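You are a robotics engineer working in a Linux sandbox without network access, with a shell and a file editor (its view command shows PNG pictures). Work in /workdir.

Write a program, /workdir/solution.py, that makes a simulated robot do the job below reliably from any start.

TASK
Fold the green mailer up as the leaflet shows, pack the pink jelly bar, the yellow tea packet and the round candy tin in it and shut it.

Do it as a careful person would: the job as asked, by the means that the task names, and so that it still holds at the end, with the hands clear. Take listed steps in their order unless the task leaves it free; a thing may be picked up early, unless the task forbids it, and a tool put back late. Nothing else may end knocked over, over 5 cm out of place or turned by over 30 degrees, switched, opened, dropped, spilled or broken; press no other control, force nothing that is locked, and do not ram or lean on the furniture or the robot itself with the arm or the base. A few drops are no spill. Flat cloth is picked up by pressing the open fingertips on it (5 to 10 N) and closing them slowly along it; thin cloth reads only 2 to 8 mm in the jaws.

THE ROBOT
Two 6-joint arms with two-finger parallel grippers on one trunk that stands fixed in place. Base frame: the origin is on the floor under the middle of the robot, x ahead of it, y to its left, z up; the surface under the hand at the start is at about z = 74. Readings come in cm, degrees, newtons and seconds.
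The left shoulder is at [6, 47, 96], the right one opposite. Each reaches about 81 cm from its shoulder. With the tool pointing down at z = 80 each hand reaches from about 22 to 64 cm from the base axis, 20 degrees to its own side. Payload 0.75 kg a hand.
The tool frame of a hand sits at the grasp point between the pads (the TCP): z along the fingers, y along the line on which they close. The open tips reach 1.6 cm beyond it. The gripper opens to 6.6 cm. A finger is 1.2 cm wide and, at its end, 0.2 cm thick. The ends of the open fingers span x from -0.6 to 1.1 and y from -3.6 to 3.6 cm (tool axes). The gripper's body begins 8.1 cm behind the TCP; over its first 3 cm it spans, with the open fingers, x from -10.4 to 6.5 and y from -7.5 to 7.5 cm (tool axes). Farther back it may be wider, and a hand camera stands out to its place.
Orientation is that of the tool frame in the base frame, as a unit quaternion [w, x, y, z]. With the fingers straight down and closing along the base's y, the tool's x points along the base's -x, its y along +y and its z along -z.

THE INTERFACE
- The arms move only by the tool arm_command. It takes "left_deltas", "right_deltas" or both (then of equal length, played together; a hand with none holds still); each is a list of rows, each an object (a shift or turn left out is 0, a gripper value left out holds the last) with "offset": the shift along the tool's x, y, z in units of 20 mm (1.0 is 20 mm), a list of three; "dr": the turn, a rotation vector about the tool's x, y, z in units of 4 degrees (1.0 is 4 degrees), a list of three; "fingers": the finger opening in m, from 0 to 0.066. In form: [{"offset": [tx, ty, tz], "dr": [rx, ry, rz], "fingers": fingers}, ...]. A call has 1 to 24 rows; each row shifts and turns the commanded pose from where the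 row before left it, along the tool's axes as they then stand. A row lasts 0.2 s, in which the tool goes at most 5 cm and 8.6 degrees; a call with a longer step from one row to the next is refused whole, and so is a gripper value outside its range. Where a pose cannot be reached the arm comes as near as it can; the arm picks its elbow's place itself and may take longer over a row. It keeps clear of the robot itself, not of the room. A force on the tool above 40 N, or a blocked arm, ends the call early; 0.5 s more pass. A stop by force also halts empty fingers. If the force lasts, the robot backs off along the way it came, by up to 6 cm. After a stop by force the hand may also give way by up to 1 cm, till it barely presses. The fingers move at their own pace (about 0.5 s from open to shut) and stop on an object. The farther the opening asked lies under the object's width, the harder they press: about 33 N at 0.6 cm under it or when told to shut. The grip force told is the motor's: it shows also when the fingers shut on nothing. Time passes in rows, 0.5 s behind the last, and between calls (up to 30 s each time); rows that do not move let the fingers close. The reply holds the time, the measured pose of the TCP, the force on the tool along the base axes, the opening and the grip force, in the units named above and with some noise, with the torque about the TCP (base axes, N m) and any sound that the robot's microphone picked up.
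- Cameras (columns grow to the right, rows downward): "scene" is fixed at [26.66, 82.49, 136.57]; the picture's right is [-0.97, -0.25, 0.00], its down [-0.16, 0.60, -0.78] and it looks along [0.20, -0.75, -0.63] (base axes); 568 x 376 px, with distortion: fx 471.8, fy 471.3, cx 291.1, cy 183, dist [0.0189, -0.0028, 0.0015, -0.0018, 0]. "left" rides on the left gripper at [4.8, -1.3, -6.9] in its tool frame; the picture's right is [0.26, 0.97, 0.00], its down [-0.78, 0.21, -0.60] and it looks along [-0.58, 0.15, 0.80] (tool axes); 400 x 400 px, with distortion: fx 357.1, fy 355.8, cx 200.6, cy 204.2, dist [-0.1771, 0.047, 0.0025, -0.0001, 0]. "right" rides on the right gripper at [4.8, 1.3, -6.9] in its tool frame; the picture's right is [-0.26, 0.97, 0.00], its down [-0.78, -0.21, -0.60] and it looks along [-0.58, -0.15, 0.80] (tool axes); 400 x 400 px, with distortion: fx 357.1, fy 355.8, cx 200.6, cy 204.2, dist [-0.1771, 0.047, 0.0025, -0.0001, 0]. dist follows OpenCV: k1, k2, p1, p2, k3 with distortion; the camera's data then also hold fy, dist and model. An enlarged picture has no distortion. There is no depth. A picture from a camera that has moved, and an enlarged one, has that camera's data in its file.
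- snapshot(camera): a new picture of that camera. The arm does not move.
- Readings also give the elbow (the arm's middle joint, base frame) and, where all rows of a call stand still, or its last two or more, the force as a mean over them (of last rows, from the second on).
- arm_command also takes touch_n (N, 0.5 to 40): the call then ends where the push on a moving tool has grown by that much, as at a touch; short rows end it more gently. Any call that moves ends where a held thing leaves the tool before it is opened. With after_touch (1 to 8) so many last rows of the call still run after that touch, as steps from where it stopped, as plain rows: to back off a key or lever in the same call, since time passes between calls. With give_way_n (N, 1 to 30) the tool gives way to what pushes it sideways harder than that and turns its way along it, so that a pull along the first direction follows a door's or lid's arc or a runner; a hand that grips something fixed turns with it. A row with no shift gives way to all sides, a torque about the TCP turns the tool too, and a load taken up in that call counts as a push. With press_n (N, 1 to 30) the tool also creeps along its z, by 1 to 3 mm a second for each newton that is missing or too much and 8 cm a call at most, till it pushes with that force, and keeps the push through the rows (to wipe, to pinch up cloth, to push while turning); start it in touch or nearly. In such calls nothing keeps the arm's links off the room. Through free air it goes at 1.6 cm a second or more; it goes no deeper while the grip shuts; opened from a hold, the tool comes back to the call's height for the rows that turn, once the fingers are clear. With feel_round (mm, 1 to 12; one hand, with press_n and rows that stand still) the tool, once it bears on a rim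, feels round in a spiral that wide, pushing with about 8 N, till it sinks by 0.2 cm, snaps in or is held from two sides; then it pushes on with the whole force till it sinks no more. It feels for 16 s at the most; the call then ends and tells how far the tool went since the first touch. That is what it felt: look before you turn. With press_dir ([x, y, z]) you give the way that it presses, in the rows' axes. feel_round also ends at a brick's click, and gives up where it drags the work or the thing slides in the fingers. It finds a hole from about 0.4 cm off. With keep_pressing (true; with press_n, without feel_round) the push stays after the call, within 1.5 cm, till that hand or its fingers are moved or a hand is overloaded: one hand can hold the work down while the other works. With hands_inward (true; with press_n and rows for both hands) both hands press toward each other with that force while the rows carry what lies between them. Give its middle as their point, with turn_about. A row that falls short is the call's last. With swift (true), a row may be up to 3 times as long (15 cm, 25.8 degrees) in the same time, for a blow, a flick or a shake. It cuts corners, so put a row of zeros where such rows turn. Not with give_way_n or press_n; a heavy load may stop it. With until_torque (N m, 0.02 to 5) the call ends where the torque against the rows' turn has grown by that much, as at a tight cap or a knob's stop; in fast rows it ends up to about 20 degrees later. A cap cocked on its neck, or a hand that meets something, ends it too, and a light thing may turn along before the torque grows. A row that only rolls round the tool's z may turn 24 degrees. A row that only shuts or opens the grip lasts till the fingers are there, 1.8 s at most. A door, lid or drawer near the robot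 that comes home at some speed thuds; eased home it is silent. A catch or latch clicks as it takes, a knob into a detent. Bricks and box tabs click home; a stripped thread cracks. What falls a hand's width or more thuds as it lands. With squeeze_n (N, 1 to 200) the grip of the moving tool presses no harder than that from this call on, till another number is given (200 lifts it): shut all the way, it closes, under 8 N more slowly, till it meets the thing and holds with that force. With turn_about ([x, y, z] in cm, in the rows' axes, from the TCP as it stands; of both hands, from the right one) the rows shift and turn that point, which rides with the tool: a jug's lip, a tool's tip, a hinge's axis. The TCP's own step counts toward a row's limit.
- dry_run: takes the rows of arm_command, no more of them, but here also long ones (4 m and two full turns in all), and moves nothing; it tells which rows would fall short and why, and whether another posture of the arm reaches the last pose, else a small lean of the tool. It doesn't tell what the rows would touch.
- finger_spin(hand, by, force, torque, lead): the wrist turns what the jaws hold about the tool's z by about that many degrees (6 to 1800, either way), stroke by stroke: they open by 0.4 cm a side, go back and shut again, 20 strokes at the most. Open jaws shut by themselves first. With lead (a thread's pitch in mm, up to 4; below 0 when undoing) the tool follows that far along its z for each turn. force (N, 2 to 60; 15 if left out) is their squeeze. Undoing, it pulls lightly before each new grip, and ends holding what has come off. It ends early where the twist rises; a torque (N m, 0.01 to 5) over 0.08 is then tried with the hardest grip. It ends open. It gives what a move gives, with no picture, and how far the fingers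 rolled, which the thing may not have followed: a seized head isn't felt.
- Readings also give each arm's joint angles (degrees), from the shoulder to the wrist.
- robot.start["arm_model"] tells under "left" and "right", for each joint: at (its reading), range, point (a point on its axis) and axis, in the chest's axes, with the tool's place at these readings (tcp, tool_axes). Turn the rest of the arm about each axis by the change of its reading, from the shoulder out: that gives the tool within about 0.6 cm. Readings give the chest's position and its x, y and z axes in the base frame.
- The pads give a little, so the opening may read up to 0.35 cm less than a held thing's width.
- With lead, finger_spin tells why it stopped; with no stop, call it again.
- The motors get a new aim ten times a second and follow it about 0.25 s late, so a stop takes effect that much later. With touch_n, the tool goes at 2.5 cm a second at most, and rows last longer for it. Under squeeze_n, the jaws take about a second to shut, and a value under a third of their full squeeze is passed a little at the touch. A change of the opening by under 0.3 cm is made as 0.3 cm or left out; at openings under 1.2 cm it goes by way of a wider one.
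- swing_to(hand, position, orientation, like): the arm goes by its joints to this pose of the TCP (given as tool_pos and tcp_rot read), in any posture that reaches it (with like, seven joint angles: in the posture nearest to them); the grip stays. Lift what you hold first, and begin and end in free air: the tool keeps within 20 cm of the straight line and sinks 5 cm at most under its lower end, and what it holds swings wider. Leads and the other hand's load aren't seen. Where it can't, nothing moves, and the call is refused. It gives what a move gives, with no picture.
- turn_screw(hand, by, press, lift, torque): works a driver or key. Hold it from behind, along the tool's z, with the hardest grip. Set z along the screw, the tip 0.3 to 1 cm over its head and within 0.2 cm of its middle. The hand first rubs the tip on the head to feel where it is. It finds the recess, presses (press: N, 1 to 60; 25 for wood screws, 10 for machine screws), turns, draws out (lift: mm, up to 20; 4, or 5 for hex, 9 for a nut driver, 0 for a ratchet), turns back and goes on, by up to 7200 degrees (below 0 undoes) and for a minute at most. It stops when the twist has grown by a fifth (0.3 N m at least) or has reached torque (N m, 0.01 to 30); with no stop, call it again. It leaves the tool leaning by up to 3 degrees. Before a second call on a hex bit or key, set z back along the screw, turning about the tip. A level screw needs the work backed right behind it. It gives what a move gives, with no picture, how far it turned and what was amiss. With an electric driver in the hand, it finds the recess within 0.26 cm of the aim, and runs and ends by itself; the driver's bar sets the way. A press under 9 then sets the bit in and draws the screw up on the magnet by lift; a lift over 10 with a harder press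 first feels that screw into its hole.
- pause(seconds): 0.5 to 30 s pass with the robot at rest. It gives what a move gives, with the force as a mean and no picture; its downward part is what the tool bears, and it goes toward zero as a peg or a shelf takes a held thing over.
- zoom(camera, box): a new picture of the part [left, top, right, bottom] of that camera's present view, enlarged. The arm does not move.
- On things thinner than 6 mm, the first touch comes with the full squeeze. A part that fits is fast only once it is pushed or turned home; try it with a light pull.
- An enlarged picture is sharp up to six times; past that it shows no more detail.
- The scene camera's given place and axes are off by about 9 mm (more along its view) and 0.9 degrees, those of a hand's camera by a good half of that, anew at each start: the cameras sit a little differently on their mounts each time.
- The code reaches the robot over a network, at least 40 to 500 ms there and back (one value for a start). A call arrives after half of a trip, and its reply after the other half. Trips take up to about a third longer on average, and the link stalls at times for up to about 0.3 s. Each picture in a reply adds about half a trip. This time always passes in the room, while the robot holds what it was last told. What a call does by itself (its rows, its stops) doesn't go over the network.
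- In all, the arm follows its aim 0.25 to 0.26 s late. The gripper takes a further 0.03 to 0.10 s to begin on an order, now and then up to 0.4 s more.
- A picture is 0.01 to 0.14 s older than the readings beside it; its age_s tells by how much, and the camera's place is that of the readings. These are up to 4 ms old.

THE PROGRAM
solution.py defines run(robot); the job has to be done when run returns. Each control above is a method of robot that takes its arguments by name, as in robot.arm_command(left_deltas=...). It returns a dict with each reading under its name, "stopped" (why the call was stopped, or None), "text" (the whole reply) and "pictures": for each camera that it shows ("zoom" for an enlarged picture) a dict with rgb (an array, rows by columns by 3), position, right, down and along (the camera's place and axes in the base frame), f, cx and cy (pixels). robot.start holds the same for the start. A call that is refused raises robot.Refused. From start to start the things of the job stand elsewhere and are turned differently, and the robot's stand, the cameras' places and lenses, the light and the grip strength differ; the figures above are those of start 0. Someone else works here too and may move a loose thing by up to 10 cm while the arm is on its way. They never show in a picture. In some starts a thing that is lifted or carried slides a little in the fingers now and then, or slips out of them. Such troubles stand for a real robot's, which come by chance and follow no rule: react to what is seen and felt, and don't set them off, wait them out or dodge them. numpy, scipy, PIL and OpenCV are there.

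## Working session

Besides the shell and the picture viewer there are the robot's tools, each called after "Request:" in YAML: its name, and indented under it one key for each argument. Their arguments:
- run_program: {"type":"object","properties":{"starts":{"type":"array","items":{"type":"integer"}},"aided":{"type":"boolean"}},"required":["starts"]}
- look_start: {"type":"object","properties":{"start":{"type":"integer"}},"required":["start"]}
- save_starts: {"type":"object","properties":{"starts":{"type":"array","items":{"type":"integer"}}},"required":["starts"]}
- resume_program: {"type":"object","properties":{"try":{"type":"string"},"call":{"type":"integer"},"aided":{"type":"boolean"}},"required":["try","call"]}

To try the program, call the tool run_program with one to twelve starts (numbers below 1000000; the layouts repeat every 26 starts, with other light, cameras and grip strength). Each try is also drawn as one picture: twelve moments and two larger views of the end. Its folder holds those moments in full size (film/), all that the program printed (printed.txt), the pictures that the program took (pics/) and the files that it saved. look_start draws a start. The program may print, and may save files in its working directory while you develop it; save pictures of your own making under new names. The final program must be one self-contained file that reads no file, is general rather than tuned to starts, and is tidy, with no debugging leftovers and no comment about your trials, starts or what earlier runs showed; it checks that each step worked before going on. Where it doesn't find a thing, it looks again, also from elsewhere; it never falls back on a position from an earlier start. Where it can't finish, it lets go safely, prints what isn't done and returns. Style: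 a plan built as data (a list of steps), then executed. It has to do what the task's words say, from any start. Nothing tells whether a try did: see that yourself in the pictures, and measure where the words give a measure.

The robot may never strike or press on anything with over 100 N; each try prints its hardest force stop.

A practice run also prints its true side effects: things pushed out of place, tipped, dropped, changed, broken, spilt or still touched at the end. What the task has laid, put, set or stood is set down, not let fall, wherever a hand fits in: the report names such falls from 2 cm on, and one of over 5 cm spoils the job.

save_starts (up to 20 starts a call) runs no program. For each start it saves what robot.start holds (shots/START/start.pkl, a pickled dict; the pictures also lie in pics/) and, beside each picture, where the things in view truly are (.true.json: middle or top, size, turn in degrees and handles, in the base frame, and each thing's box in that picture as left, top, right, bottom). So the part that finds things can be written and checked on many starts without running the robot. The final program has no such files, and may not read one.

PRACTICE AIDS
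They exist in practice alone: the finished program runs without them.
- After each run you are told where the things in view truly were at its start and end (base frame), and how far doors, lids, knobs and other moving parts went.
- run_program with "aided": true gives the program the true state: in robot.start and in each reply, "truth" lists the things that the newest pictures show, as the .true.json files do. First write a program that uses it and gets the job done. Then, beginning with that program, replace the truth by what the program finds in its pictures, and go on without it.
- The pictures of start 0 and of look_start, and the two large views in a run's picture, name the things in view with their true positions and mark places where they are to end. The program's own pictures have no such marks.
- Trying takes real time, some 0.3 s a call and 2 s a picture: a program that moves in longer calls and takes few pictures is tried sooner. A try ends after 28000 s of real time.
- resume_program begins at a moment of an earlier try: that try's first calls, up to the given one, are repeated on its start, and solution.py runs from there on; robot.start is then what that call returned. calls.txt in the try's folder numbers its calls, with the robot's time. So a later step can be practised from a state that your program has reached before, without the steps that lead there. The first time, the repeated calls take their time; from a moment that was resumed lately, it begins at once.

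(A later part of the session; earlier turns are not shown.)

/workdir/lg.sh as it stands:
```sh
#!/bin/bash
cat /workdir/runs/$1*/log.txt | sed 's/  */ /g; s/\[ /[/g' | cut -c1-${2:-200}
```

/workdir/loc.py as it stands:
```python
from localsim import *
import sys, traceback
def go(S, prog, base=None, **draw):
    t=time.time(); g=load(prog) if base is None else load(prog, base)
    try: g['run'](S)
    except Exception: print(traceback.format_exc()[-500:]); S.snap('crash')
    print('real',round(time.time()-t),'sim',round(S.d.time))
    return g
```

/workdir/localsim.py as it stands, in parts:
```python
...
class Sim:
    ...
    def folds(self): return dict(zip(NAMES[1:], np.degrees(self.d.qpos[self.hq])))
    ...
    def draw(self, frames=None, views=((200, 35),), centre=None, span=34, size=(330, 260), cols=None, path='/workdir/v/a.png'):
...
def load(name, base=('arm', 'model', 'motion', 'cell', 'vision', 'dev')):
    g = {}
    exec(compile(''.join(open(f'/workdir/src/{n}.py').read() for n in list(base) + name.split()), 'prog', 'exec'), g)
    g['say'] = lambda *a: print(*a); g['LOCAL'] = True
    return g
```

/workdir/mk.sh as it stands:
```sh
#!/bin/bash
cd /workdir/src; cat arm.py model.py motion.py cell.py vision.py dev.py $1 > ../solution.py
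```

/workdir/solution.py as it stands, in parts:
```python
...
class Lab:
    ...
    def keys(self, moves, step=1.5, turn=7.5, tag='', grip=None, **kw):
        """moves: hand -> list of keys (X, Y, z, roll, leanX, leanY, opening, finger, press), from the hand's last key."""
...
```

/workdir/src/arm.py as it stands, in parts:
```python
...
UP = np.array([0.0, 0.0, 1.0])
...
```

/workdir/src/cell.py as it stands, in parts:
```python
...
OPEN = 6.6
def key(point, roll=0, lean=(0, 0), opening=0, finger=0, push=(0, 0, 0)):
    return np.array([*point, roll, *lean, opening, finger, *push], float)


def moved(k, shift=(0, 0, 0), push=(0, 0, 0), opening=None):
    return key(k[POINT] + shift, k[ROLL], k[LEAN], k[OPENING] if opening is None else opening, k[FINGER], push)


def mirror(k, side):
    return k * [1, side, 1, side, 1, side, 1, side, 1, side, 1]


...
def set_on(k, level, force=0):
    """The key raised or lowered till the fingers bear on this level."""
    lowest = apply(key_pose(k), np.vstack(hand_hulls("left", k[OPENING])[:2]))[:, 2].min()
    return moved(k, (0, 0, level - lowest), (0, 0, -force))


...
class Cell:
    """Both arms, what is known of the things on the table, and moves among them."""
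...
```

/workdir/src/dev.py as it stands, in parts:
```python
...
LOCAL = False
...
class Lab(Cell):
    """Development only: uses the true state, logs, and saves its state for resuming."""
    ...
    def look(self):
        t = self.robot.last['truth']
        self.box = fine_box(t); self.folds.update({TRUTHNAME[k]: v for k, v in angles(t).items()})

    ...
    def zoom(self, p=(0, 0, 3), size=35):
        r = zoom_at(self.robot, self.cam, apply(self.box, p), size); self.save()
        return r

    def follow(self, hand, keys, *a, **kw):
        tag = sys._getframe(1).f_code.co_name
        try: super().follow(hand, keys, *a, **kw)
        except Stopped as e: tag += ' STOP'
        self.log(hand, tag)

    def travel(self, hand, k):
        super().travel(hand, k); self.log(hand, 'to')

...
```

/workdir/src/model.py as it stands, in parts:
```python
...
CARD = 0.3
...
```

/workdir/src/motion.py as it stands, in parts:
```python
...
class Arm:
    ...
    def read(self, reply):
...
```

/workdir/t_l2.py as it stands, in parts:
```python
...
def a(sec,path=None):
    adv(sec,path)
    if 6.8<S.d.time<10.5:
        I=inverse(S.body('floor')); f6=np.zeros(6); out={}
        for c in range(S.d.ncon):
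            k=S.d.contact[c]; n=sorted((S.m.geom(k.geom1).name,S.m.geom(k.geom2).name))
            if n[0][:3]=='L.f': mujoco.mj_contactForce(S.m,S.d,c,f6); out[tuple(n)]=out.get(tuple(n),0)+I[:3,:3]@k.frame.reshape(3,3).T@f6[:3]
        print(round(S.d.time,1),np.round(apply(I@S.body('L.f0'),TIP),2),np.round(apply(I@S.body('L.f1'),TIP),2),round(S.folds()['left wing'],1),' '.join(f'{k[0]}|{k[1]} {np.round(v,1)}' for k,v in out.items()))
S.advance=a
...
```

```bash
cd /workdir; cat > src/ops.py <<'E'


def cos(a):
    return np.cos(np.radians(a))


def sin(a):
    return np.sin(np.radians(a))


def hold(c, hand, k, force=16):
    """Press the card down with a fingertip."""
    k = set_on(k, CARD, force)
    c.travel(hand, moved(k, 2 * UP))
    c.follow(hand, [moved(k), k], step=0.8, rest=True)


def let_go(c, hand):
    c.follow(hand, [moved(c.keys[hand]), moved(c.keys[hand], 2 * UP)], step=1.0)


def lift_edge(c, hand, edge, side, radius, top, force=5):
    """Catch a cut edge that lies on the table with a fingertip, and carry it up round its crease."""
    def at(angle, out=0.0, push=0, down=0):
        point = (edge[0], edge[1] + radius * (cos(angle) - 1) + out, radius * sin(angle))
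        return mirror(key(point, 0, (0, 12), OPEN, 1, (0, -push, -down)), side)

    c.travel(hand, moved(at(0, 1), 1.5 * UP))
    c.follow(hand, [at(0, 1, 0, 3), at(0, 0, 2, 3), at(0, 0, force, 3)], step=0.5)
    c.follow(hand, [at(angle, 0, force) for angle in np.linspace(0, top, int(top / 5) + 1)])
    c.follow(hand, [moved(at(top), (0, radius * (1 - cos(top)) + 1.2, 0))])


def on_wall(end, radius, angle, y, off=0.0):
    """A point by the front (end -1) or back (end 1) wall, off cm outside its plane."""
    return end * (5.15 + radius * cos(angle) + off * sin(angle)), y, CARD / 2 + radius * sin(angle) - off * cos(angle)


def raise_wall(c, end, top):
    def at(angle, y, push=(0, 0, 0)):
        roll = -angle if end > 0 else 0
        return key(on_wall(end, 3.2, angle, y, 0.1), roll, (0, 55), OPEN, 1, push)

    c.travel('left', moved(at(0, 13.5), 1.5 * UP))
    c.follow('left', [at(0, 13.5, -1.5 * UP), at(0, 9, -1.5 * UP), at(0, 6.3, -1.5 * UP)], step=0.8)
    c.follow('left', [at(a, 6.3) for a in np.linspace(0, top, 6)], step=1)
    c.follow('left', [at(0.6 * top, 6.3), at(0.2 * top, 6.3), at(0.2 * top, 14)], step=1.5)


def crease_front(c):
    def at(radius, angle, tilt, opening):
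        return key(on_wall(-1, radius, angle, 6), -90, (-6, tilt), opening, -1)

    c.travel('left', at(6.7, 12, 0, OPEN))
    c.follow('left', [at(5, 12, 0, OPEN), at(4.4, 28, 0, OPEN), at(4, 55, 6, OPEN), at(4, 90, 15, 5)], step=1.2)
    for angles_ in ((104, 119, 134, 149), (157, 164), (168, 174)):
        c.follow('left', [at(4.2, a, 22, 3.5) for a in angles_], step=1.2)
    c.follow('left', [at(4.5, 130, 22, 3.5), at(5, 95, 22, 3.5), at(8, 80, 22, 3.5)], step=2)


def crease_back(c):
    def at(angle, y=6.3, off=0.9):
        return key(on_wall(1, 3.3, angle, y, off), -90, (8, 55))

    start = c.folds['back'] - 8
    c.travel('left', at(start, 14))
    c.follow('left', [at(start)])
    for a0, a1 in ((start, 100), (115, 140), (150, 165)):
        c.follow('left', [at(a) for a in np.linspace(a0, a1, 4)], step=0.7)
    c.follow('left', [at(130), at(100), at(70), at(70, 14)])
E
cat > src/x_9.py <<'E'
def run(robot):
    c = Lab(robot, 6, ('016_start6', 10))
    c.look()
    hold(c, 'right', key((0, -3, 0), 90, (0, -40)))
    for end in (-1, 1):
        c.look()
        if not LOCAL: lift_edge(c, 'left', (end * 7.6, 12.5), 1, 4.5, 55)
        c.look()
        raise_wall(c, end, 60 if end < 0 else 85)
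    let_go(c, 'right')
    hold(c, 'right', key((1, -15.3, 0), 0, (0, -30)), 20)
    c.look()
    crease_back(c)
    let_go(c, 'right')
    hold(c, 'right', key((2, -3, 0), 90, (0, -40)))
    c.look()
    crease_front(c)
E
cat > t_l1.py <<'E'
from loc import *
S=Sim(12,pose=(33,20,-20),folds={'left front ear':55,'left back ear':55}); go(S,'ops x_9')
S.draw(S.frames[-25:][2::2],views=((140,25),),centre=(3,0,7),span=50,cols=4)
E
python t_l1.py 2>&1 | sed 's/  */ /g; s/\[ /[/g' | cut -c1-250
```

```text
3 8.3 to r [-0. -2.97 2.71] w0.00/20 [0 0 0] [33.0, 20.0, 74.15] -110.0 t0 lbe=25 lfe=25 
4 10.9 hold r [-0.01 -3.09 0.68] w0.00/20 [0 -1 19] [33.01, 20.01, 74.15] -110.0 t0 lbe=25 lfe=25 R.f0|floor:11 R.f1|floor:11 
5 15.0 to l [-8.37 13.49 1.56] w6.60/0 [0 0 0] [33.01, 20.01, 74.15] -110.0 t0 lbe=25 lfe=25 R.f0|floor:10 R.f1|floor:10 
6 18.2 raise_wall l [-8.12 7.45 0.16] w6.58/0 [-4 19 16] [33.0, 20.01, 74.15] -109.9 t0 fw=13 lbe=25 lfe=35 L.f0|lfront ear:9 L.f0|table:35 R.f0|floor:13 R.f1|floor:13 
7 20.2 raise_wall l [-7.34 7.33 1.94] w6.67/4 [-3 7 -4] [32.99, 19.97, 74.15] -109.8 t0 fw=63 lbe=25 lfe=35 L.f0|lfront ear:17 L.f0|table:22 R.f0|floor:16 R.f1|floor:16 
8 22.6 raise_wall l [-8.29 14. 0.72] w6.60/0 [0 0 0] [32.99, 19.96, 74.15] -109.8 t0 fw=30 lbe=25 lfe=25 L.f0|lfront ear:9 R.f0|floor:15 R.f1|floor:15 
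9 25.4 to l [8.34 13.5 1.55] w6.60/0 [0 0 0] [32.99, 19.97, 74.15] -109.8 t0 fw=30 lbe=25 lfe=25 R.f0|floor:9 R.f1|floor:9 
10 28.7 raise_wall l [8.61 7.72 0.17] w6.60/0 [-2 10 7] [33.0, 19.96, 74.15] -109.9 t0 bw=7 fw=30 lbe=33 lfe=25 l=-1 L.f0|lback ear:6 L.f0|table:24 R.f0|floor:14 R.f1|floor:14 
11 32.7 raise_wall l [6.25 7.54 2.67] w6.63/2 [3 6 -4] [32.75, 19.94, 74.2] -109.0 t0 bw=70 fw=30 lbe=26 lfe=25 rlw=-5 L.f0|back:6 L.f0|lback ear:6 L.f0|lwing:8 L.f0|table:12 R.f0|floor:19 R.f1|floor:18 R.rail|rwing:2 
12 36.7 raise_wall l [8.25 14. 0.99] w6.60/0 [0 0 0] [32.58, 19.9, 74.14] -108.7 t0 bw=29 fw=30 lbe=25 lfe=25 l=-1 L.f0|back L.f0|lback ear:6 L.f0|lwing:7 R.f0|floor:18 R.f1|floor:18 R.rail|rwing 
13 38.7 let_go r [0. -3.01 2.69] w0.00/20 [0 0 0] [32.58, 19.9, 74.15] -108.7 t0 bw=29 fw=30 lbe=25 lfe=25 l=-1 R.f0|floor:14 R.f1|floor:14 
14 42.9 to r [1. -15.3 2.4] w0.00/20 [0 0 0] [32.58, 19.9, 74.15] -108.7 t0 bw=29 fw=30 lbe=25 lfe=25 l=-1 
15 45.8 hold r [1. -15.44 0.31] w0.00/21 [-1 -5 29] [32.6, 19.9, 74.15] -108.7 t0 bw=29 fw=30 lbe=25 lfe=25 l=-1 riw=2 rwt=-2 R.f0|rinner:19 R.f1|rinner:16 
16 49.6 to l [8.55 13.99 0.5 ] w0.00/20 [0 0 1] [32.63, 19.9, 74.15] -108.8 t0 bw=29 fw=30 lbe=25 lfe=25 l=-1 riw=2 rwt=-2 L.f1|table:1 R.f0|rinner:19 R.f1|rinner:16 
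17 51.6 crease_back l [8.59 6.37 0.5 ] w0.00/20 [0 1 0] [32.23, 19.79, 75.77] -107.8 t7 bw=32 fw=30 lbe=35 lfe=25 l=-1 riw=3 row=3 rwt=2 L.f1|lback ear:2 L.f1|table:33 R.f0|rinner:24 R.f1|rinner:20 
18 54.4 crease_back l [5.47 6.36 3.51] w0.00/20 [0 0 0] [28.99, 20.21, 77.23] -96.9 t15 bw=32 fw=30 lbe=25 lfe=25 riw=4 row=6 rwt=5 L.f0|lwing L.f1|lback ear:1 L.f1|lwing L.f1|table:1 R.f0|rinner:30 R.f1|rinner:25 
19 56.2 crease_back l [3.2 6.37 2.91] w0.00/20 [0 1 0] [27.42, 20.55, 76.76] -91.2 t14 bw=38 fw=33 lbe=25 lfe=25 llw=2 rbe=3 rfe=2 riw=3 row=9 rwt=3 L.f1|lwing:1 R.f0|rinner:32 R.f1|rinner:28 front|platform:3 
20 57.9 crease_back l [2.2 6.37 1.84] w0.00/20 [0 1 0] [27.37, 20.61, 76.48] -90.4 t12 bw=37 fw=31 lbe=25 lfe=25 llw=3 rfe=1 riw=2 row=8 rwt=3 L.body|lwing:1 L.f1|lwing:1 R.f0|rinner:30 R.f1|rinner:25 front|platform:6 
21 61.1 crease_back l [7.13 14. 2.94] w0.00/20 [0 0 0] [27.45, 20.75, 74.15] -90.6 t0 bw=29 fw=30 lbe=25 lfe=25 l=-1 riw=2 rwt=-3 L.body|lwing:5 L.f1|lwing:1 R.f0|rinner:32 R.f1|rinner:27 front|platform:5 
22 63.1 let_go r [1. -15.3 2.4] w0.00/20 [0 0 0] [27.55, 20.78, 74.15] -90.8 t0 bw=29 fw=30 lbe=25 lfe=25 l=-1 L.f1|lwing R.f0|rinner:21 R.f1|rinner:18 front|platform:3 
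23 67.3 to r [1.99 -3.01 2.68] w0.00/20 [0 0 0] [27.55, 20.78, 74.15] -90.8 t0 bw=29 fw=30 lbe=25 lfe=25 l=-1 L.f1|lwing 
24 69.9 hold r [2.01 -2.92 0.93] w0.00/20 [-1 -1 17] [27.72, 20.8, 75.22] -90.9 t11 bw=28 fw=30 lbe=25 lfe=25 llw=15 l=10 L.f1|lwing:3 R.f0|back:10 R.f1|back:7 
Traceback (most recent call last):
 File "/workdir/loc.py", line 5, in go
 try: g['run'](S)
 ~~~~~~~~^^^
 File "prog", line 901, in run
 File "prog", line 868, in crease_front
 File "prog", line 811, in travel
 File "prog", line 553, in travel
 File "prog", line 514, in route
Trouble: the left hand does not reach

real 16 sim 70
```

```bash
cd /workdir; python - <<'E'
s=open('src/ops.py').read()
i=s.index('def raise_wall'); j=s.index('def crease_front')
s=s[:i]+'''def raise_wall(c, end, top):
    def at(angle, y):
        roll, lean = (-min(angle, 90), min(angle, 60) / 4) if end > 0 else (0, 0)
        return key(on_wall(end, 4.1 - min(angle, 60) / 70, angle, y), roll, (lean, 54), OPEN, 1)

    c.travel('left', moved(at(2, 13.5), 1.5 * UP))
    c.follow('left', [at(2, 13.5), at(1, 10), at(1, 8.2), at(8, 6)], step=0.7)
    c.follow('left', [at(a, 6) for a in np.linspace(15, top, 6)], step=1)
    c.follow('left', [at(0.6 * top, 6), at(0.3 * top, 6), at(0.3 * top, 14)], step=1.5)


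'''+s[j:]
s=s.replace("-90, (8, 55))","-90, (15, 54))")
open('src/ops.py','w').write(s)
E
cat > src/x_9.py <<'E'
def run(robot):
    c = Lab(robot, 6, ('016_start6', 10))
    c.look()
    hold(c, 'right', key((-1, -6, 0), 90, (0, -45)))
    for end in (-1, 1):
        c.look()
        if not LOCAL: lift_edge(c, 'left', (end * 7.6, 12.5), 1, 4.5, 55)
        c.look()
        raise_wall(c, end, 60 if end < 0 else 105)
    let_go(c, 'right')
    hold(c, 'right', key((2, -15.3, 0), 0, (0, -30)), 16)
    c.look()
    crease_back(c)
    let_go(c, 'right')
    hold(c, 'right', key((2, -6, 0), 90, (-10, -45)))
    c.look()
    crease_front(c)
E
cat > l.sh <<'E'
#!/bin/bash
python $1 2>&1 | sed 's/  */ /g; s/\[ /[/g; s/R.f.|floor:[0-9]*//g; s/, 74.1.\]/]/; s/ t0 / /; s/w0.00.2. //; s/w6.6..0 //; s/\[0 0 0\] //' | cut -c1-${2:-230}
E
chmod +x l.sh; ./l.sh t_l1.py
```

```text
3 8.1 to r [-1.01 -6.05 2.66] [33.0, 20.0] -110.0 lbe=25 lfe=25 
4 10.7 hold r [-1.02 -6.09 0.71] [0 -1 18] [33.0, 20.01] -110.0 lbe=25 lfe=25   
5 14.8 to l [-9.21 13.5 1.81] [33.0, 20.01] -110.0 lbe=25 lfe=25   
6 18.8 raise_wall l [-9.07 6.86 0.16] w6.65/3 [-2 9 -1] [32.99, 20.02, 74.3] -109.9 t1 fw=12 lbe=25 lfe=36 rbe=1 row=1 L.f0|lfront ear:8 L.f0|table:13   
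7 20.8 raise_wall l [-7.24 6.62 2.35] w6.65/3 [-2 4 -3] [33.48, 19.83, 75.71] -112.9 t10 bw=2 fw=9 lbe=25 lfe=24 rbe=10 rfe=9 rlw=3 row=11 L.f0|front L.f0|lfront ear:8   
8 23.2 raise_wall l [-8.81 13.99 1.33] [33.22, 19.84] -111.3 lbe=25 lfe=25 L.f0|front L.f0|lfront ear:7   
9 26.4 to l [9.19 13.49 1.78] [33.22, 19.85] -111.3 lbe=25 lfe=25   
10 30.5 raise_wall l [9.38 7.12 0.21] w6.64/2 [1 5 -2] [33.26, 19.8] -111.8 bw=10 lbe=33 lfe=25 l=-1 L.f0|lback ear:5 L.f0|table:8   
11 34.3 raise_wall l [5.53 7.14 3.07] w6.64/2 [5 5 -1] [32.84, 19.85, 74.5] -110.6 t2 bw=75 lbe=25 lfe=25 llw=-14 rfe=2 row=3 L.f0|back:9 L.f0|lback ear:5 L.f0|lwing:6 L.f0|table:1   
12 38.1 raise_wall l [8.26 14. 2.05] [32.96, 19.67] -112.2 bw=31 lbe=25 lfe=25 llw=-4 l=-1 L.f0|back:5 L.f0|lback ear:3 L.f0|lwing:6   
13 40.1 let_go r [-1.01 -5.99 2.74] [32.96, 19.68] -112.2 bw=31 lbe=25 lfe=25 llw=-4 l=-1   
14 44.5 to r [2. -15.29 2.41] [32.96, 19.68] -112.2 bw=31 lbe=25 lfe=25 llw=-4 l=-1 
15 47.2 hold r [2.01 -15.43 0.32] [-1 -1 18] [32.96, 19.68] -112.2 bw=31 lbe=25 lfe=25 llw=-4 l=-1 riw=1 rwt=-1 R.f0|rinner:12 R.f1|rinner:9 
16 50.8 to l [8.52 13.99 0.6 ] [32.97, 19.67] -112.2 bw=31 lbe=25 lfe=25 llw=-4 l=-1 riw=1 rwt=-1 R.f0|rinner:11 R.f1|rinner:8 
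17 52.8 crease_back l [8.56 6.36 0.57] [32.71, 19.65, 75.62] -111.5 t7 bw=35 lbe=33 lfe=25 llw=-4 l=-1 rfe=2 riw=2 row=3 rwt=2 L.f1|lback ear:2 R.f0|rinner:21 R.f1|rinner:17 
18 55.6 crease_back l [5.5 6.39 3.5 ] [0 1 0] [30.76, 20.09, 77.06] -105.0 t13 bw=36 lbe=34 lfe=25 llw=-4 l=-1 rfe=2 riw=4 row=5 rwt=5 L.f1|lback ear:2 R.f0|rinner:20 R.f1|rinner:17 
19 57.4 crease_back l [3.26 6.39 2.92] [29.49, 20.32, 77.0] -100.7 t13 bw=37 lbe=33 lfe=25 llw=-4 l=-1 rfe=1 riw=4 row=5 rwt=4 L.f0|lwing L.f1|lback ear:2 R.f0|rinner:22 R.f1|rinner:18 
20 59.1 crease_back l [2.3 6.43 1.85] [0 1 0] [29.26, 20.42, 76.54] -99.8 t11 bw=39 lbe=36 lfe=25 llw=-4 l=-1 rfe=1 riw=4 row=5 rwt=4 L.body|lwing L.f1|lback ear:2 R.f0|rinner:19 R.f1|rinner:15 platform|rfront ear:2 
21 62.3 crease_back l [7.13 14. 2.94] [29.3, 20.71] -99.9 bw=31 lbe=25 lfe=25 llw=-4 l=-1 riw=1 rwt=-1 L.body|lwing L.f1|lback ear L.f1|lwing:2 R.f0|rinner:21 R.f1|rinner:17 platform|rfront ear:2 
22 64.1 let_go r [2. -15.29 2.41] [29.31, 20.71] -100.0 bw=31 lbe=25 lfe=25 llw=-4 l=-1 R.f0|rinner:17 R.f1|rinner:13 
23 68.5 to r [1.99 -6. 2.76] [29.31, 20.71] -100.0 bw=31 lbe=25 lfe=25 llw=-4 l=-1 
24 71.1 hold r [2.01 -6.08 0.72] [0 0 17] [29.32, 20.72] -100.0 bw=31 lbe=25 lfe=25 llw=-4 l=-1   
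Traceback (most recent call last):
 File "/workdir/loc.py", line 5, in go
 try: g['run'](S)
 ~~~~~~~~^^^
 File "prog", line 901, in run
 File "prog", line 868, in crease_front
 File "prog", line 811, in travel
 File "prog", line 553, in travel
 File "prog", line 514, in route
Trouble: the left hand does not reach

real 15 sim 71
```

```bash
cd /workdir; python - <<'E'
import pickle,numpy as np
p='runs/018_start6/state.pkl'
S=pickle.load(open(p,'rb'))
cam,B,arms,keys=S[21][:4]
keys={h:np.r_[k[:8],k[9],k[10],-k[8]] for h,k in keys.items()}
if len(S[21])==4: S[21]=(cam,B,arms,keys,{'left wing':22}); pickle.dump(S,open(p,'wb'))
s=open('src/ops.py').read()
i=s.index('def crease_back')
s=s[:i]+'''def crease_back(c):
    def at(a, y=5.3):
        return key(on_wall(1, 11, a, y), max(30 - a * 1.1, -95), (-27 + min(a, 60) * 0.45, 47 + min(a, 60) * 0.15), OPEN, 1)

    c.travel('left', moved(at(0, 13), 1.5 * UP))
    c.follow('left', [at(0.3, 13), at(0, 9), at(0, 7.4), at(3)], step=0.8)
    c.follow('left', [at(a) for a in (8, 18, 32, 48, 63, 75, 86)], step=2)
    c.follow('left', [at(a) for a in (70, 55, 36)], step=3)
    let_go(c, 'right')
    hold(c, 'right', key((2, -15.3, 0), 0, (0, -30)), 18)
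    c.look()
    c.follow('left', [at(a) for a in range(50, 111, 15)], step=2)
    c.follow('left', [at(a) for a in (122, 134, 146)], step=2)
    c.follow('left', [at(a) for a in (154, 160)], step=2)
    c.follow('left', [at(a) for a in (140, 125, 105, 85, 68)] + [at(68, 16)], step=3)
'''
open('src/ops.py','w').write(s)
E
cat > src/x_9.py <<'E'
def run(robot):
    c = Lab(robot, 6, ('018_start6', 21))
    c.look()
    if not LOCAL: let_go(c, 'right')
    hold(c, 'right', key((-1, -2.5, 0), 90, (0, -40)))
    c.look()
    if not LOCAL: lift_edge(c, 'left', (-7.6, 12.5), 1, 4.5, 55)
    c.look()
    raise_wall(c, -1, 60)
    let_go(c, 'right')
    hold(c, 'right', key((-1.5, -5, 0), 90, (0, -40)))
    c.look()
    crease_back(c)
    let_go(c, 'right')
    hold(c, 'right', key((1.5, -4, 0), 90, (-15, -40)))
    c.look()
    crease_front(c)
    c.zoom()
E
cat > t_l1.py <<'E'
from loc import *
S=Sim(12,pose=(33,18.5,-23),folds={'left front ear':55,'left wing':50}); go(S,'ops x_9')
S.draw(S.frames[-25:][2::2],views=((140,25),),centre=(3,0,7),span=50,cols=4)
E
./l.sh t_l1.py
```

```text
3 7.9 to r [-0.75 -2.61 2.59] [33.0, 18.5] -113.0 lfe=25 llw=22 
4 10.5 hold r [-0.76 -2.59 0.68] [1 -1 19] [33.0, 18.51] -113.0 lfe=25 llw=22   
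5 14.6 to l [-9.22 13.5 1.81] [33.0, 18.51] -113.0 lfe=25 llw=22   
6 18.6 raise_wall l [-9.06 7.07 0.16] w6.65/3 [-3 12 3] [32.99, 18.51] -112.9 fw=15 lfe=37 llw=22 L.f0|lfront ear:9 L.f0|table:12   
7 20.6 raise_wall l [-7.3 6.7 2.31] w6.65/3 [-3 6 -2] [32.99, 18.47] -112.9 fw=75 lfe=31 llw=22 L.f0|lfront ear:14 L.f0|table:7   
8 23.0 raise_wall l [-8.8 13.99 1.33] [32.99, 18.47] -112.9 fw=35 lfe=25 llw=22 L.f0|lfront ear:6   
9 25.0 let_go r [-0.77 -2.46 2.72] [32.99, 18.47] -112.9 fw=35 lfe=25 llw=22   
10 27.1 to r [-1.5 -5.01 2.68] [32.99, 18.47] -112.9 fw=35 lfe=25 llw=22 
11 29.7 hold r [-1.5 -5.09 0.68] [0 -1 18] [33.0, 18.48] -112.9 fw=35 lfe=25 llw=22   
12 33.1 to l [16.14 13. 1.64] [33.0, 18.49] -112.9 fw=35 lfe=25 llw=22   
13 36.5 crease_back l [16.25 6.11 0.4 ] w6.62/1 [0 3 -1] [33.03, 18.45] -113.3 bw=9 fw=35 lfe=25 llw=46 l=2 L.f0|lwing:5 L.f0|table:13   
14 40.5 crease_back l [6.31 5.49 11.11] w6.62/1 [2 0 -1] [32.95, 18.48] -112.9 bw=81 fw=35 lfe=25 llw=22 l=11 rlw=-6 L.f0|lwing:5 L.f0|lid:4   R.rail|rwing:4 
15 43.2 crease_back l [14.07 5.41 6.57] [32.91, 18.51] -112.7 bw=46 fw=35 lfe=25 llw=32 l=1 L.f0|lwing:2 L.f0|lid:3   R.rail|rwing:1 
16 45.2 let_go r [-1.57 -4.97 2.72] [31.35, 18.03, 74.2] -110.3 bw=41 fw=35 lfe=25 llw=26 L.f0|lwing   
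17 49.4 to r [1.94 -15.3 2.4 ] [31.35, 18.02] -110.3 bw=41 fw=35 lfe=25 llw=26 L.f0|lwing 
18 52.2 hold r [1.96 -15.43 0.33] [0 -2 21] [31.34, 18.04] -110.3 bw=40 fw=35 lfe=25 llw=27 L.f0|lwing R.f0|rtop:14 R.f1|rtop:10 
19 56.0 crease_back l [1.65 5.38 10.54] w6.61/1 [1 0 0] [31.05, 18.09] -109.2 bw=105 fw=35 lfe=25 llw=22 l=8 L.f0|lwing:1 L.f0|lid:2 R.f0|rtop:15 R.f1|rtop:10 
20 58.1 crease_back l [-3.88 5.24 6.45] [0 0 1] [31.03, 18.1] -109.1 bw=143 fw=35 lfe=25 llw=22 l=8 L.f0|lid:1 R.f0|rtop:13 R.f1|rtop:9 
21 59.3 crease_back l [-4.75 5.18 4.72] [0 3 9] [31.04, 18.09, 74.25] -109.1 bw=156 f=-29 fw=33 lbe=-5 lfe=19 llw=19 l=5 rbe=-5 row=-3 rwt=1 L.f0|lid:10 R.f0|rtop:13 R.f1|rtop:9 flap|platform:4 floor|lback ear:18 floor|rback ear:1
22 63.1 crease_back l [9.28 16. 10.34] [31.12, 18.1] -109.4 bw=84 f=-13 fw=35 lfe=25 llw=22 L.f0|lid:9 R.f0|rtop:14 R.f1|rtop:10 flap|platform:4 floor|lback ear:17 floor|rback ear:17 lback ear|louter:4 rback ear|router:4 
23 65.1 let_go r [2.01 -15.26 2.43] [30.33, 17.75] -108.5 bw=84 f=-13 fw=35 lfe=25 llw=22 R.f0|rtop:12 R.f1|rtop:8 
24 69.9 to r [1.77 -3.99 2.74] [30.19, 18.41] -106.7 bw=73 f=-13 fw=35 lfe=25 llw=22 l=3 R.rail|rwing:15 
25 72.6 hold r [1.77 -4.11 0.69] [0 0 17] [30.19, 18.42] -106.7 bw=73 f=-13 fw=35 lfe=25 llw=22 l=3   
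Traceback (most recent call last):
 File "/workdir/loc.py", line 5, in go
 try: g['run'](S)
 ~~~~~~~~^^^
 File "prog", line 906, in run
 File "prog", line 868, in crease_front
 File "prog", line 811, in travel
 File "prog", line 553, in travel
 File "prog", line 514, in route
Trouble: the left hand does not reach

real 15 sim 73
```

```bash
cd /workdir; cat > src/x_9.py <<'E'
def run(robot):
    c = Lab(robot, 6, ('018_start6', 21))
    c.look()
    if not LOCAL: let_go(c, 'right')
    hold(c, 'right', key((-1, -2.5, 0), 90, (0, -40)))
    c.look()
    if not LOCAL: lift_edge(c, 'left', (-7.6, 12.5), 1, 4.5, 55)
    if c.folds['left front ear'] < 10: return
    c.look()
    raise_wall(c, -1, 55)
    if c.folds['front'] < 10: return
    let_go(c, 'right')
    hold(c, 'right', key((3.5, -3, 0), 90, (0, -40)))
    c.look()
    crease_front(c)
    c.zoom()
    let_go(c, 'right')
    hold(c, 'right', key((-2, -5, 0), 90, (0, -37)))
    c.look()
    crease_back(c)
    c.zoom()
E
sed -i "/at(a) for a in (154, 160)/d; s/for a in (140, 125, 105, 85, 68)/for a in (125, 105, 85, 68)/; s/for a in (70, 55, 36)/for a in (70, 50, 30)/" src/ops.py; ./l.sh t_l1.py | cut -c1-150 | tail -22;  ./mk.sh "ops.py x_9.py"
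```

```text
11 29.9 hold r [3.45 -3.09 0.68] [0 -1 18] [33.0, 18.48] -112.9 fw=32 lfe=25 llw=22   
12 35.1 to l [-11.75 6.02 1.54] [33.0, 18.48] -112.9 fw=32 lfe=25 llw=22   
13 37.7 crease_front l [-5.81 6.07 3.91] w5.03/1 [-3 1 -2] [33.05, 18.49] -113.1 fw=81 lfe=25 llw=22 L.f1|front:3   
14 39.3 crease_front l [-3.01 5.91 2.18] w3.58/4 [-8 3 6] [34.22, 18.36] -119.8 fw=103 lfe=25 llw=22 L.f1|front:15   lfront ear|louter:15 
15 40.6 crease_front l [-3.1 5.77 1.22] w3.61/5 [-12 4 11] [34.32, 18.34] -120.4 fw=103 lfe=25 llw=22 L.f1|front:16   flap|leaflet lfront ear|louter:6
16 41.8 crease_front l [-3.2 5.76 0.38] w3.61/5 [-12 3 9] [34.49, 18.3] -121.3 fw=83 lfe=25 llw=22 L.f0|floor:7 L.f1|front:19   flap|leaflet:4 lfront 
17 43.8 crease_front l [-6.52 6. 8.03] w3.50/0 [34.65, 18.28] -122.2 fw=51 lfe=25 llw=22 L.f0|floor:8 L.f1|front:12   flap|leaflet:3 
19 45.8 let_go r [3.9 -2.98 2.72] [34.63, 18.29] -122.2 fw=51 lfe=25 llw=22   flap|leaflet:1 
20 48.0 to r [-2.01 -4.97 2.69] [34.63, 18.29] -122.2 fw=51 lfe=25 llw=22 
21 50.7 hold r [-2. -5.1 0.65] [0 -1 19] [34.63, 18.3] -122.3 fw=51 lfe=25 llw=22   
Traceback (most recent call last):
 File "/workdir/loc.py", line 5, in go
 try: g['run'](S)
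 ~~~~~~~~^^^
 File "prog", line 908, in run
 File "prog", line 879, in crease_back
 File "prog", line 811, in travel
 File "prog", line 555, in travel
 File "prog", line 416, in play
Stopped: force above 40 N

real 13 sim 56
```

```bash
cd /workdir
python - <<'E'
s=open('src/ops.py').read()
i=s.index('def lift_edge'); j=s.index('def on_wall')
s=s[:i]+'''def lift_edge(c, hand, edge, outward, radius, top, force, roll, finger):
    """Catch a cut edge that lies on the table with a fingertip, and carry it up round its crease."""
    outward = np.array([*outward, 0.0])

    def at(angle, out=0.0, push=0, down=0):
        point = np.array([*edge, radius * sin(angle)]) + outward * (radius * (cos(angle) - 1) + out)
        return key(point, roll, 10 * outward[:2], OPEN, finger, -outward * push - UP * down)

    c.travel(hand, moved(at(0, 1), 1.5 * UP))
    c.follow(hand, [at(0, 1, 0, 3), at(0, 0, 2, 3), at(0, 0, force, 3)], step=0.5)
    c.follow(hand, [at(angle, 0, force) for angle in np.linspace(0, 15, 4)])
    c.follow(hand, [at(angle, 0, force) for angle in np.linspace(20, top, int(top / 5) - 3)])
    c.follow(hand, [moved(at(top), outward * (radius * (1 - cos(top)) + 1.2))])


'''+s[j:]
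open('src/ops.py','w').write(s)
E
cat > src/x_9.py <<'E'
def run(robot):
    c = Lab(robot, 6, ('018_start6', 21))
    c.look()
    if not LOCAL: let_go(c, 'right')
    hold(c, 'right', key((3.5, -2, 0), 90, (0, -40)), 18)
    for F in (6, 9, 12):
        if LOCAL: break
        c.look()
        lift_edge(c, 'left', (-10.75, 2.2), (-1, 0), 5.6, 42, F, -90, -1)
        if c.folds['front'] > 10: break
    else: return
    c.look()
    crease_front(c)
    c.zoom()
    let_go(c, 'right')
    hold(c, 'right', key((-2, -5, 0), 90, (0, -37)))
    c.look()
    crease_back(c)
    c.zoom()
E
sed -i "s/'left front ear':55/'front':42/" t_l1.py; ./l.sh t_l1.py | cut -c1-150 | tail -22;  ./mk.sh "ops.py x_9.py"
```

```text
3 7.9 to r [3.48 -2.08 2.62] [33.0, 18.5] -113.0 fw=18 llw=22 
4 10.7 hold r [3.49 -2.09 0.68] [0 -1 21] [33.0, 18.51] -113.0 fw=18 llw=22   
5 16.0 to l [-11.76 6.02 1.54] [33.01, 18.52] -113.0 fw=18 llw=22   
6 18.6 crease_front l [-5.65 6. 3.97] w5.02/1 [-2 0 -1] [33.36, 18.47] -114.7 fw=79 llw=22 L.f1|front:7   
7 20.2 crease_front l [-1.92 5.9 2.35] w3.52/1 [-3 1 3] [33.37, 18.47] -114.7 fw=146 llw=22 L.f1|front:4   
8 21.4 crease_front l [-1.43 5.86 1.83] w3.55/2 [-6 3 13] [33.41, 18.45] -115.0 fw=157 lfe=-7 llw=22 rfe=-7 L.f1|front:16   floor|lfront ear:29 floor|
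9 22.6 crease_front l [-1.33 5.8 1.7 ] w3.57/4 [-10 7 26] [33.43, 18.44] -115.1 fw=159 lfe=-12 llw=22 rfe=-12 L.f1|front:29   floor|lfront ear:66 floo
10 24.7 crease_front l [-6.52 6. 8.03] w3.50/0 [33.43, 18.44] -115.1 fw=87 llw=22 L.f1|front:28   floor|lfront ear:65 floor|rfront ear:65 lfront ear|l
12 26.9 let_go r [3.5 -1.97 2.71] [33.43, 18.44] -115.1 fw=87 llw=22   
13 29.1 to r [-2.02 -4.71 3. ] [33.43, 18.44] -115.1 fw=87 llw=22 
14 31.7 hold r [-2.01 -5.02 0.65] [0 -1 19] [33.43, 18.45] -115.1 fw=87 llw=22   
15 37.1 to l [16.16 13.01 1.65] [33.43, 18.45] -115.1 fw=87 llw=22   
16 40.6 crease_back l [16.27 6.12 0.43] w6.62/1 [0 3 -1] [33.47, 18.4] -115.6 bw=8 fw=87 llw=46 l=2 L.f0|lwing:4 L.f0|table:13   
17 44.6 crease_back l [6.2 5.42 11.1 ] w6.62/1 [2 0 -1] [33.52, 18.35] -116.1 bw=84 fw=87 llw=22 l=8 rlw=-4 L.f0|lwing:4 L.f0|lid:2   R.rail|rwing 
18 47.2 crease_back l [14.69 5.41 5.6 ] [33.51, 18.35] -116.1 bw=45 fw=87 llw=30 L.f0|lwing:1 L.f0|lid:2   R.rail|rwing 
19 49.2 let_go r [-2.13 -4.98 2.69] [32.61, 18.02] -114.8 bw=42 fw=87 llw=26 L.f0|lwing   
20 53.4 to r [2. -15.3 2.41] [32.59, 18.0] -114.8 bw=42 fw=87 llw=26 L.f0|lwing 
21 56.3 hold r [2.01 -15.48 0.32] [0 -1 20] [32.59, 18.01] -114.7 bw=41 fw=87 llw=26 riw=1 rwt=-1 L.f0|lwing R.f0|rinner:12 R.f1|rinner:8 
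22 60.1 crease_back l [1.65 5.36 10.61] [1 0 1] [32.2, 18.11] -113.2 bw=104 fw=87 llw=22 l=8 riw=2 rwt=-1 L.f0|lwing L.f0|lid:2 R.f0|rinner:15 R.f0|rt
23 62.1 crease_back l [-3.89 5.24 6.45] [1 0 1] [32.14, 18.13] -113.0 bw=143 fw=87 llw=22 l=8 riw=2 rwt=-2 L.f0|lid:2 R.f0|rinner:12 R.f0|rtop:6 R.f1|
24 65.7 crease_back l [9.28 16. 10.34] [32.11, 18.15] -112.8 bw=74 fw=87 llw=22 riw=1 rwt=-1 L.f0|lid:2 R.f0|rinner:11 R.f0|rtop:5 R.f1|rinner:8 R.f1|
real 14 sim 66
```

Request:
resume_program:
  try: "018_start6"
  call: 21
  aided: true

```text
start 6: the program crashed; ended at 55 s after 3 calls; force stops 0; side effects: gift is still touched; picture: runs/021_start6/film.png
truly, at the start (base frame, cm): green mailer middle [32.1, 3.1, 74.1], turned -98.0 degrees; pink jelly bar middle [38.9, -23.8, 75.8], turned -78.0 degrees; green mailer inside top [32.5, 3.0, 74.3], turned -98.0 degrees; yellow tea packet middle [46.3, -22.3, 75.8], turned -78.0 degrees; round candy tin middle [30.6, -25.5, 75.8], turned -78.0 degrees; preserves board middle [38.3, -24.0, 74.4], turned -78.0 degrees; green mailer back wall middle [40.1, 2.0, 74.1], turned to -0.0 degrees (shut 90.0, open 0.0); green mailer left back ear middle [41.3, 12.1, 74.1], turned to 0.0 degrees (shut 90.0, open 0.0); green mailer front wall middle [24.2, 4.2, 74.1], turned to -0.0 degrees (shut 90.0, open 0.0); green mailer left outer wall middle [33.6, 14.2, 74.1], turned to -0.0 degrees (shut 90.0, open 0.0); green mailer right inner wall middle [29.7, -14.4, 74.1], turned to -0.0 degrees (shut 90.0, open 0.0); green mailer right back ear middle [38.5, -8.1, 74.1], turned to 0.0 degrees (shut 90.0, open 0.0); green mailer right outer wall middle [30.6, -8.1, 74.1], turned to -0.0 degrees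 (shut 90.0, open 0.0); green mailer lid middle [47.9, 0.9, 74.1], turned to -0.0 degrees (shut 90.0, open 0.0); green mailer left wall top middle [34.1, 17.4, 74.1], turned to -0.0 degrees (shut 90.0, open 0.0); green mailer left front ear middle [25.7, 14.3, 74.1], turned to -0.0 degrees (shut 90.0, open 0.0)
truly, at the end (base frame, cm): green mailer middle [32.8, 18.1, 74.1], turned -113.0 degrees; pink jelly bar middle [38.9, -23.8, 75.8], turned -78.0 degrees; green mailer inside top [33.2, 18.0, 74.3], turned -113.0 degrees; yellow tea packet middle [46.3, -22.3, 75.8], turned -78.0 degrees; green mailer back wall middle [40.2, 14.9, 74.2], turned to 0.2 degrees (shut 90.0, open 0.0); green mailer left front ear middle [29.6, 30.7, 74.2], turned to 0.1 degrees (shut 90.0, open 0.0); green mailer front wall middle [25.4, 21.3, 74.2], turned to 0.1 degrees (shut 90.0, open 0.0); green mailer right back ear middle [36.0, 5.6, 74.2], turned to 0.3 degrees (shut 90.0, open 0.0); green mailer right outer wall middle [28.4, 7.8, 74.2], turned to 0.8 degrees (shut 90.0, open 0.0); green mailer right wall top middle [27.1, 4.8, 74.2], turned to 0.0 degrees (shut 90.0, open 0.0); green mailer left outer wall middle [37.3, 28.5, 74.2], turned to 0.1 degrees (shut 90.0, open 0.0); green mailer lid middle [47.5, 11.8, 74.2], turned to -0.2 degrees (shut 90.0, open 0.0); green mailer right front ear middle [21.5, 11.8, 74.2], turned to 0.0 degrees (shut 90.0, open 0.0); green mailer left wall top middle [38.5, 31.4, 74.2], turned to -0.1 degrees (shut 90.0, open 0.0); green mailer right lid wing middle [43.8, 3.3, 74.2], turned to 0.2 degrees (shut 90.0, open 0.0); green mailer left back ear middle [44.1, 24.4, 74.2], turned to 0.4 degrees (shut 90.0, open 0.0)
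truly, parts that move: green mailer back wall turns from 90 (shut) to 0 (open) degrees: -0 at the start, -0 to 0.2 on the way, 0.2 at the end; green mailer left back ear turns from 90 (shut) to 0 (open) degrees: 0 at the start, 0 to 0.4 on the way, 0.4 at the end; green mailer front wall turns from 90 (shut) to 0 (open) degrees: -0 at the start, -0 to 0.1 on the way, 0.1 at the end; green mailer left outer wall turns from 90 (shut) to 0 (open) degrees: -0 at the start, -0 to 0.5 on the way, 0.1 at the end; green mailer right inner wall turns from 90 (shut) to 0 (open) degrees: -0 at the start, -0 to -0 on the way, 0 at the end; green mailer right back ear turns from 90 (shut) to 0 (open) degrees: 0 at the start, 0 to 0.3 on the way, 0.3 at the end; green mailer right outer wall turns from 90 (shut) to 0 (open) degrees: -0 at the start, -0 to 0.8 on the way, 0.8 at the end; green mailer lid turns from 90 (shut) to 0 (open) degrees: -0 at the start, -0.2 to -0 on the way, -0.2 at the end
Traceback (most recent call last):
  File "solution.py", line 900, in run
    lift_edge(c, 'left', (-10.75, 2.2), (-1, 0), 5.6, 42, F, -90, -1)
    ~~~~~~~~~^^^^^^^^^^^^^^^^^^^^^^^^^^^^^^^^^^^^^^^^^^^^^^^^^^^^^^^^
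  File "solution.py", line 844, in lift_edge
    c.travel(hand, moved(at(0, 1), 1.5 * UP))
    ~~~~~~~~^^^^^^^^^^^^^^^^^^^^^^^^^^^^^^^^^
  File "solution.py", line 811, in travel
    super().travel(hand, k); self.log(hand, 'to')
    ~~~~~~~~~~~~~~^^^^^^^^^
  File "solution.py", line 553, in travel
    path, openings = self.route(hand, self.box @ key_pose(k), k[OPENING])
                     ~~~~~~~~~~^^^^^^^^^^^^^^^^^^^^^^^^^^^^^^^^^^^^^^^^^^
  File "solution.py", line 514, in route
    raise Trouble(f"the {hand} hand does not reach")
<run_path>.Trouble: the left hand does not reach
```

```bash
cd /workdir; ./lg.sh 021
```

```text
22 50.4 let_go r [3.39 -3.25 1.36] w0.00/25 [2 22 -11] [32.9, 18.4, 74.2] -113.0 t0 
23 52.5 to r [3.4 -2.07 2.58] w0.00/25 [0 -7 2] [32.9, 18.4, 74.2] -113.0 t0 
24 55.3 hold r [3.31 -2.5 0.79] w0.00/25 [-2 1 20] [32.8, 18.1, 74.1] -113.0 t0 
```

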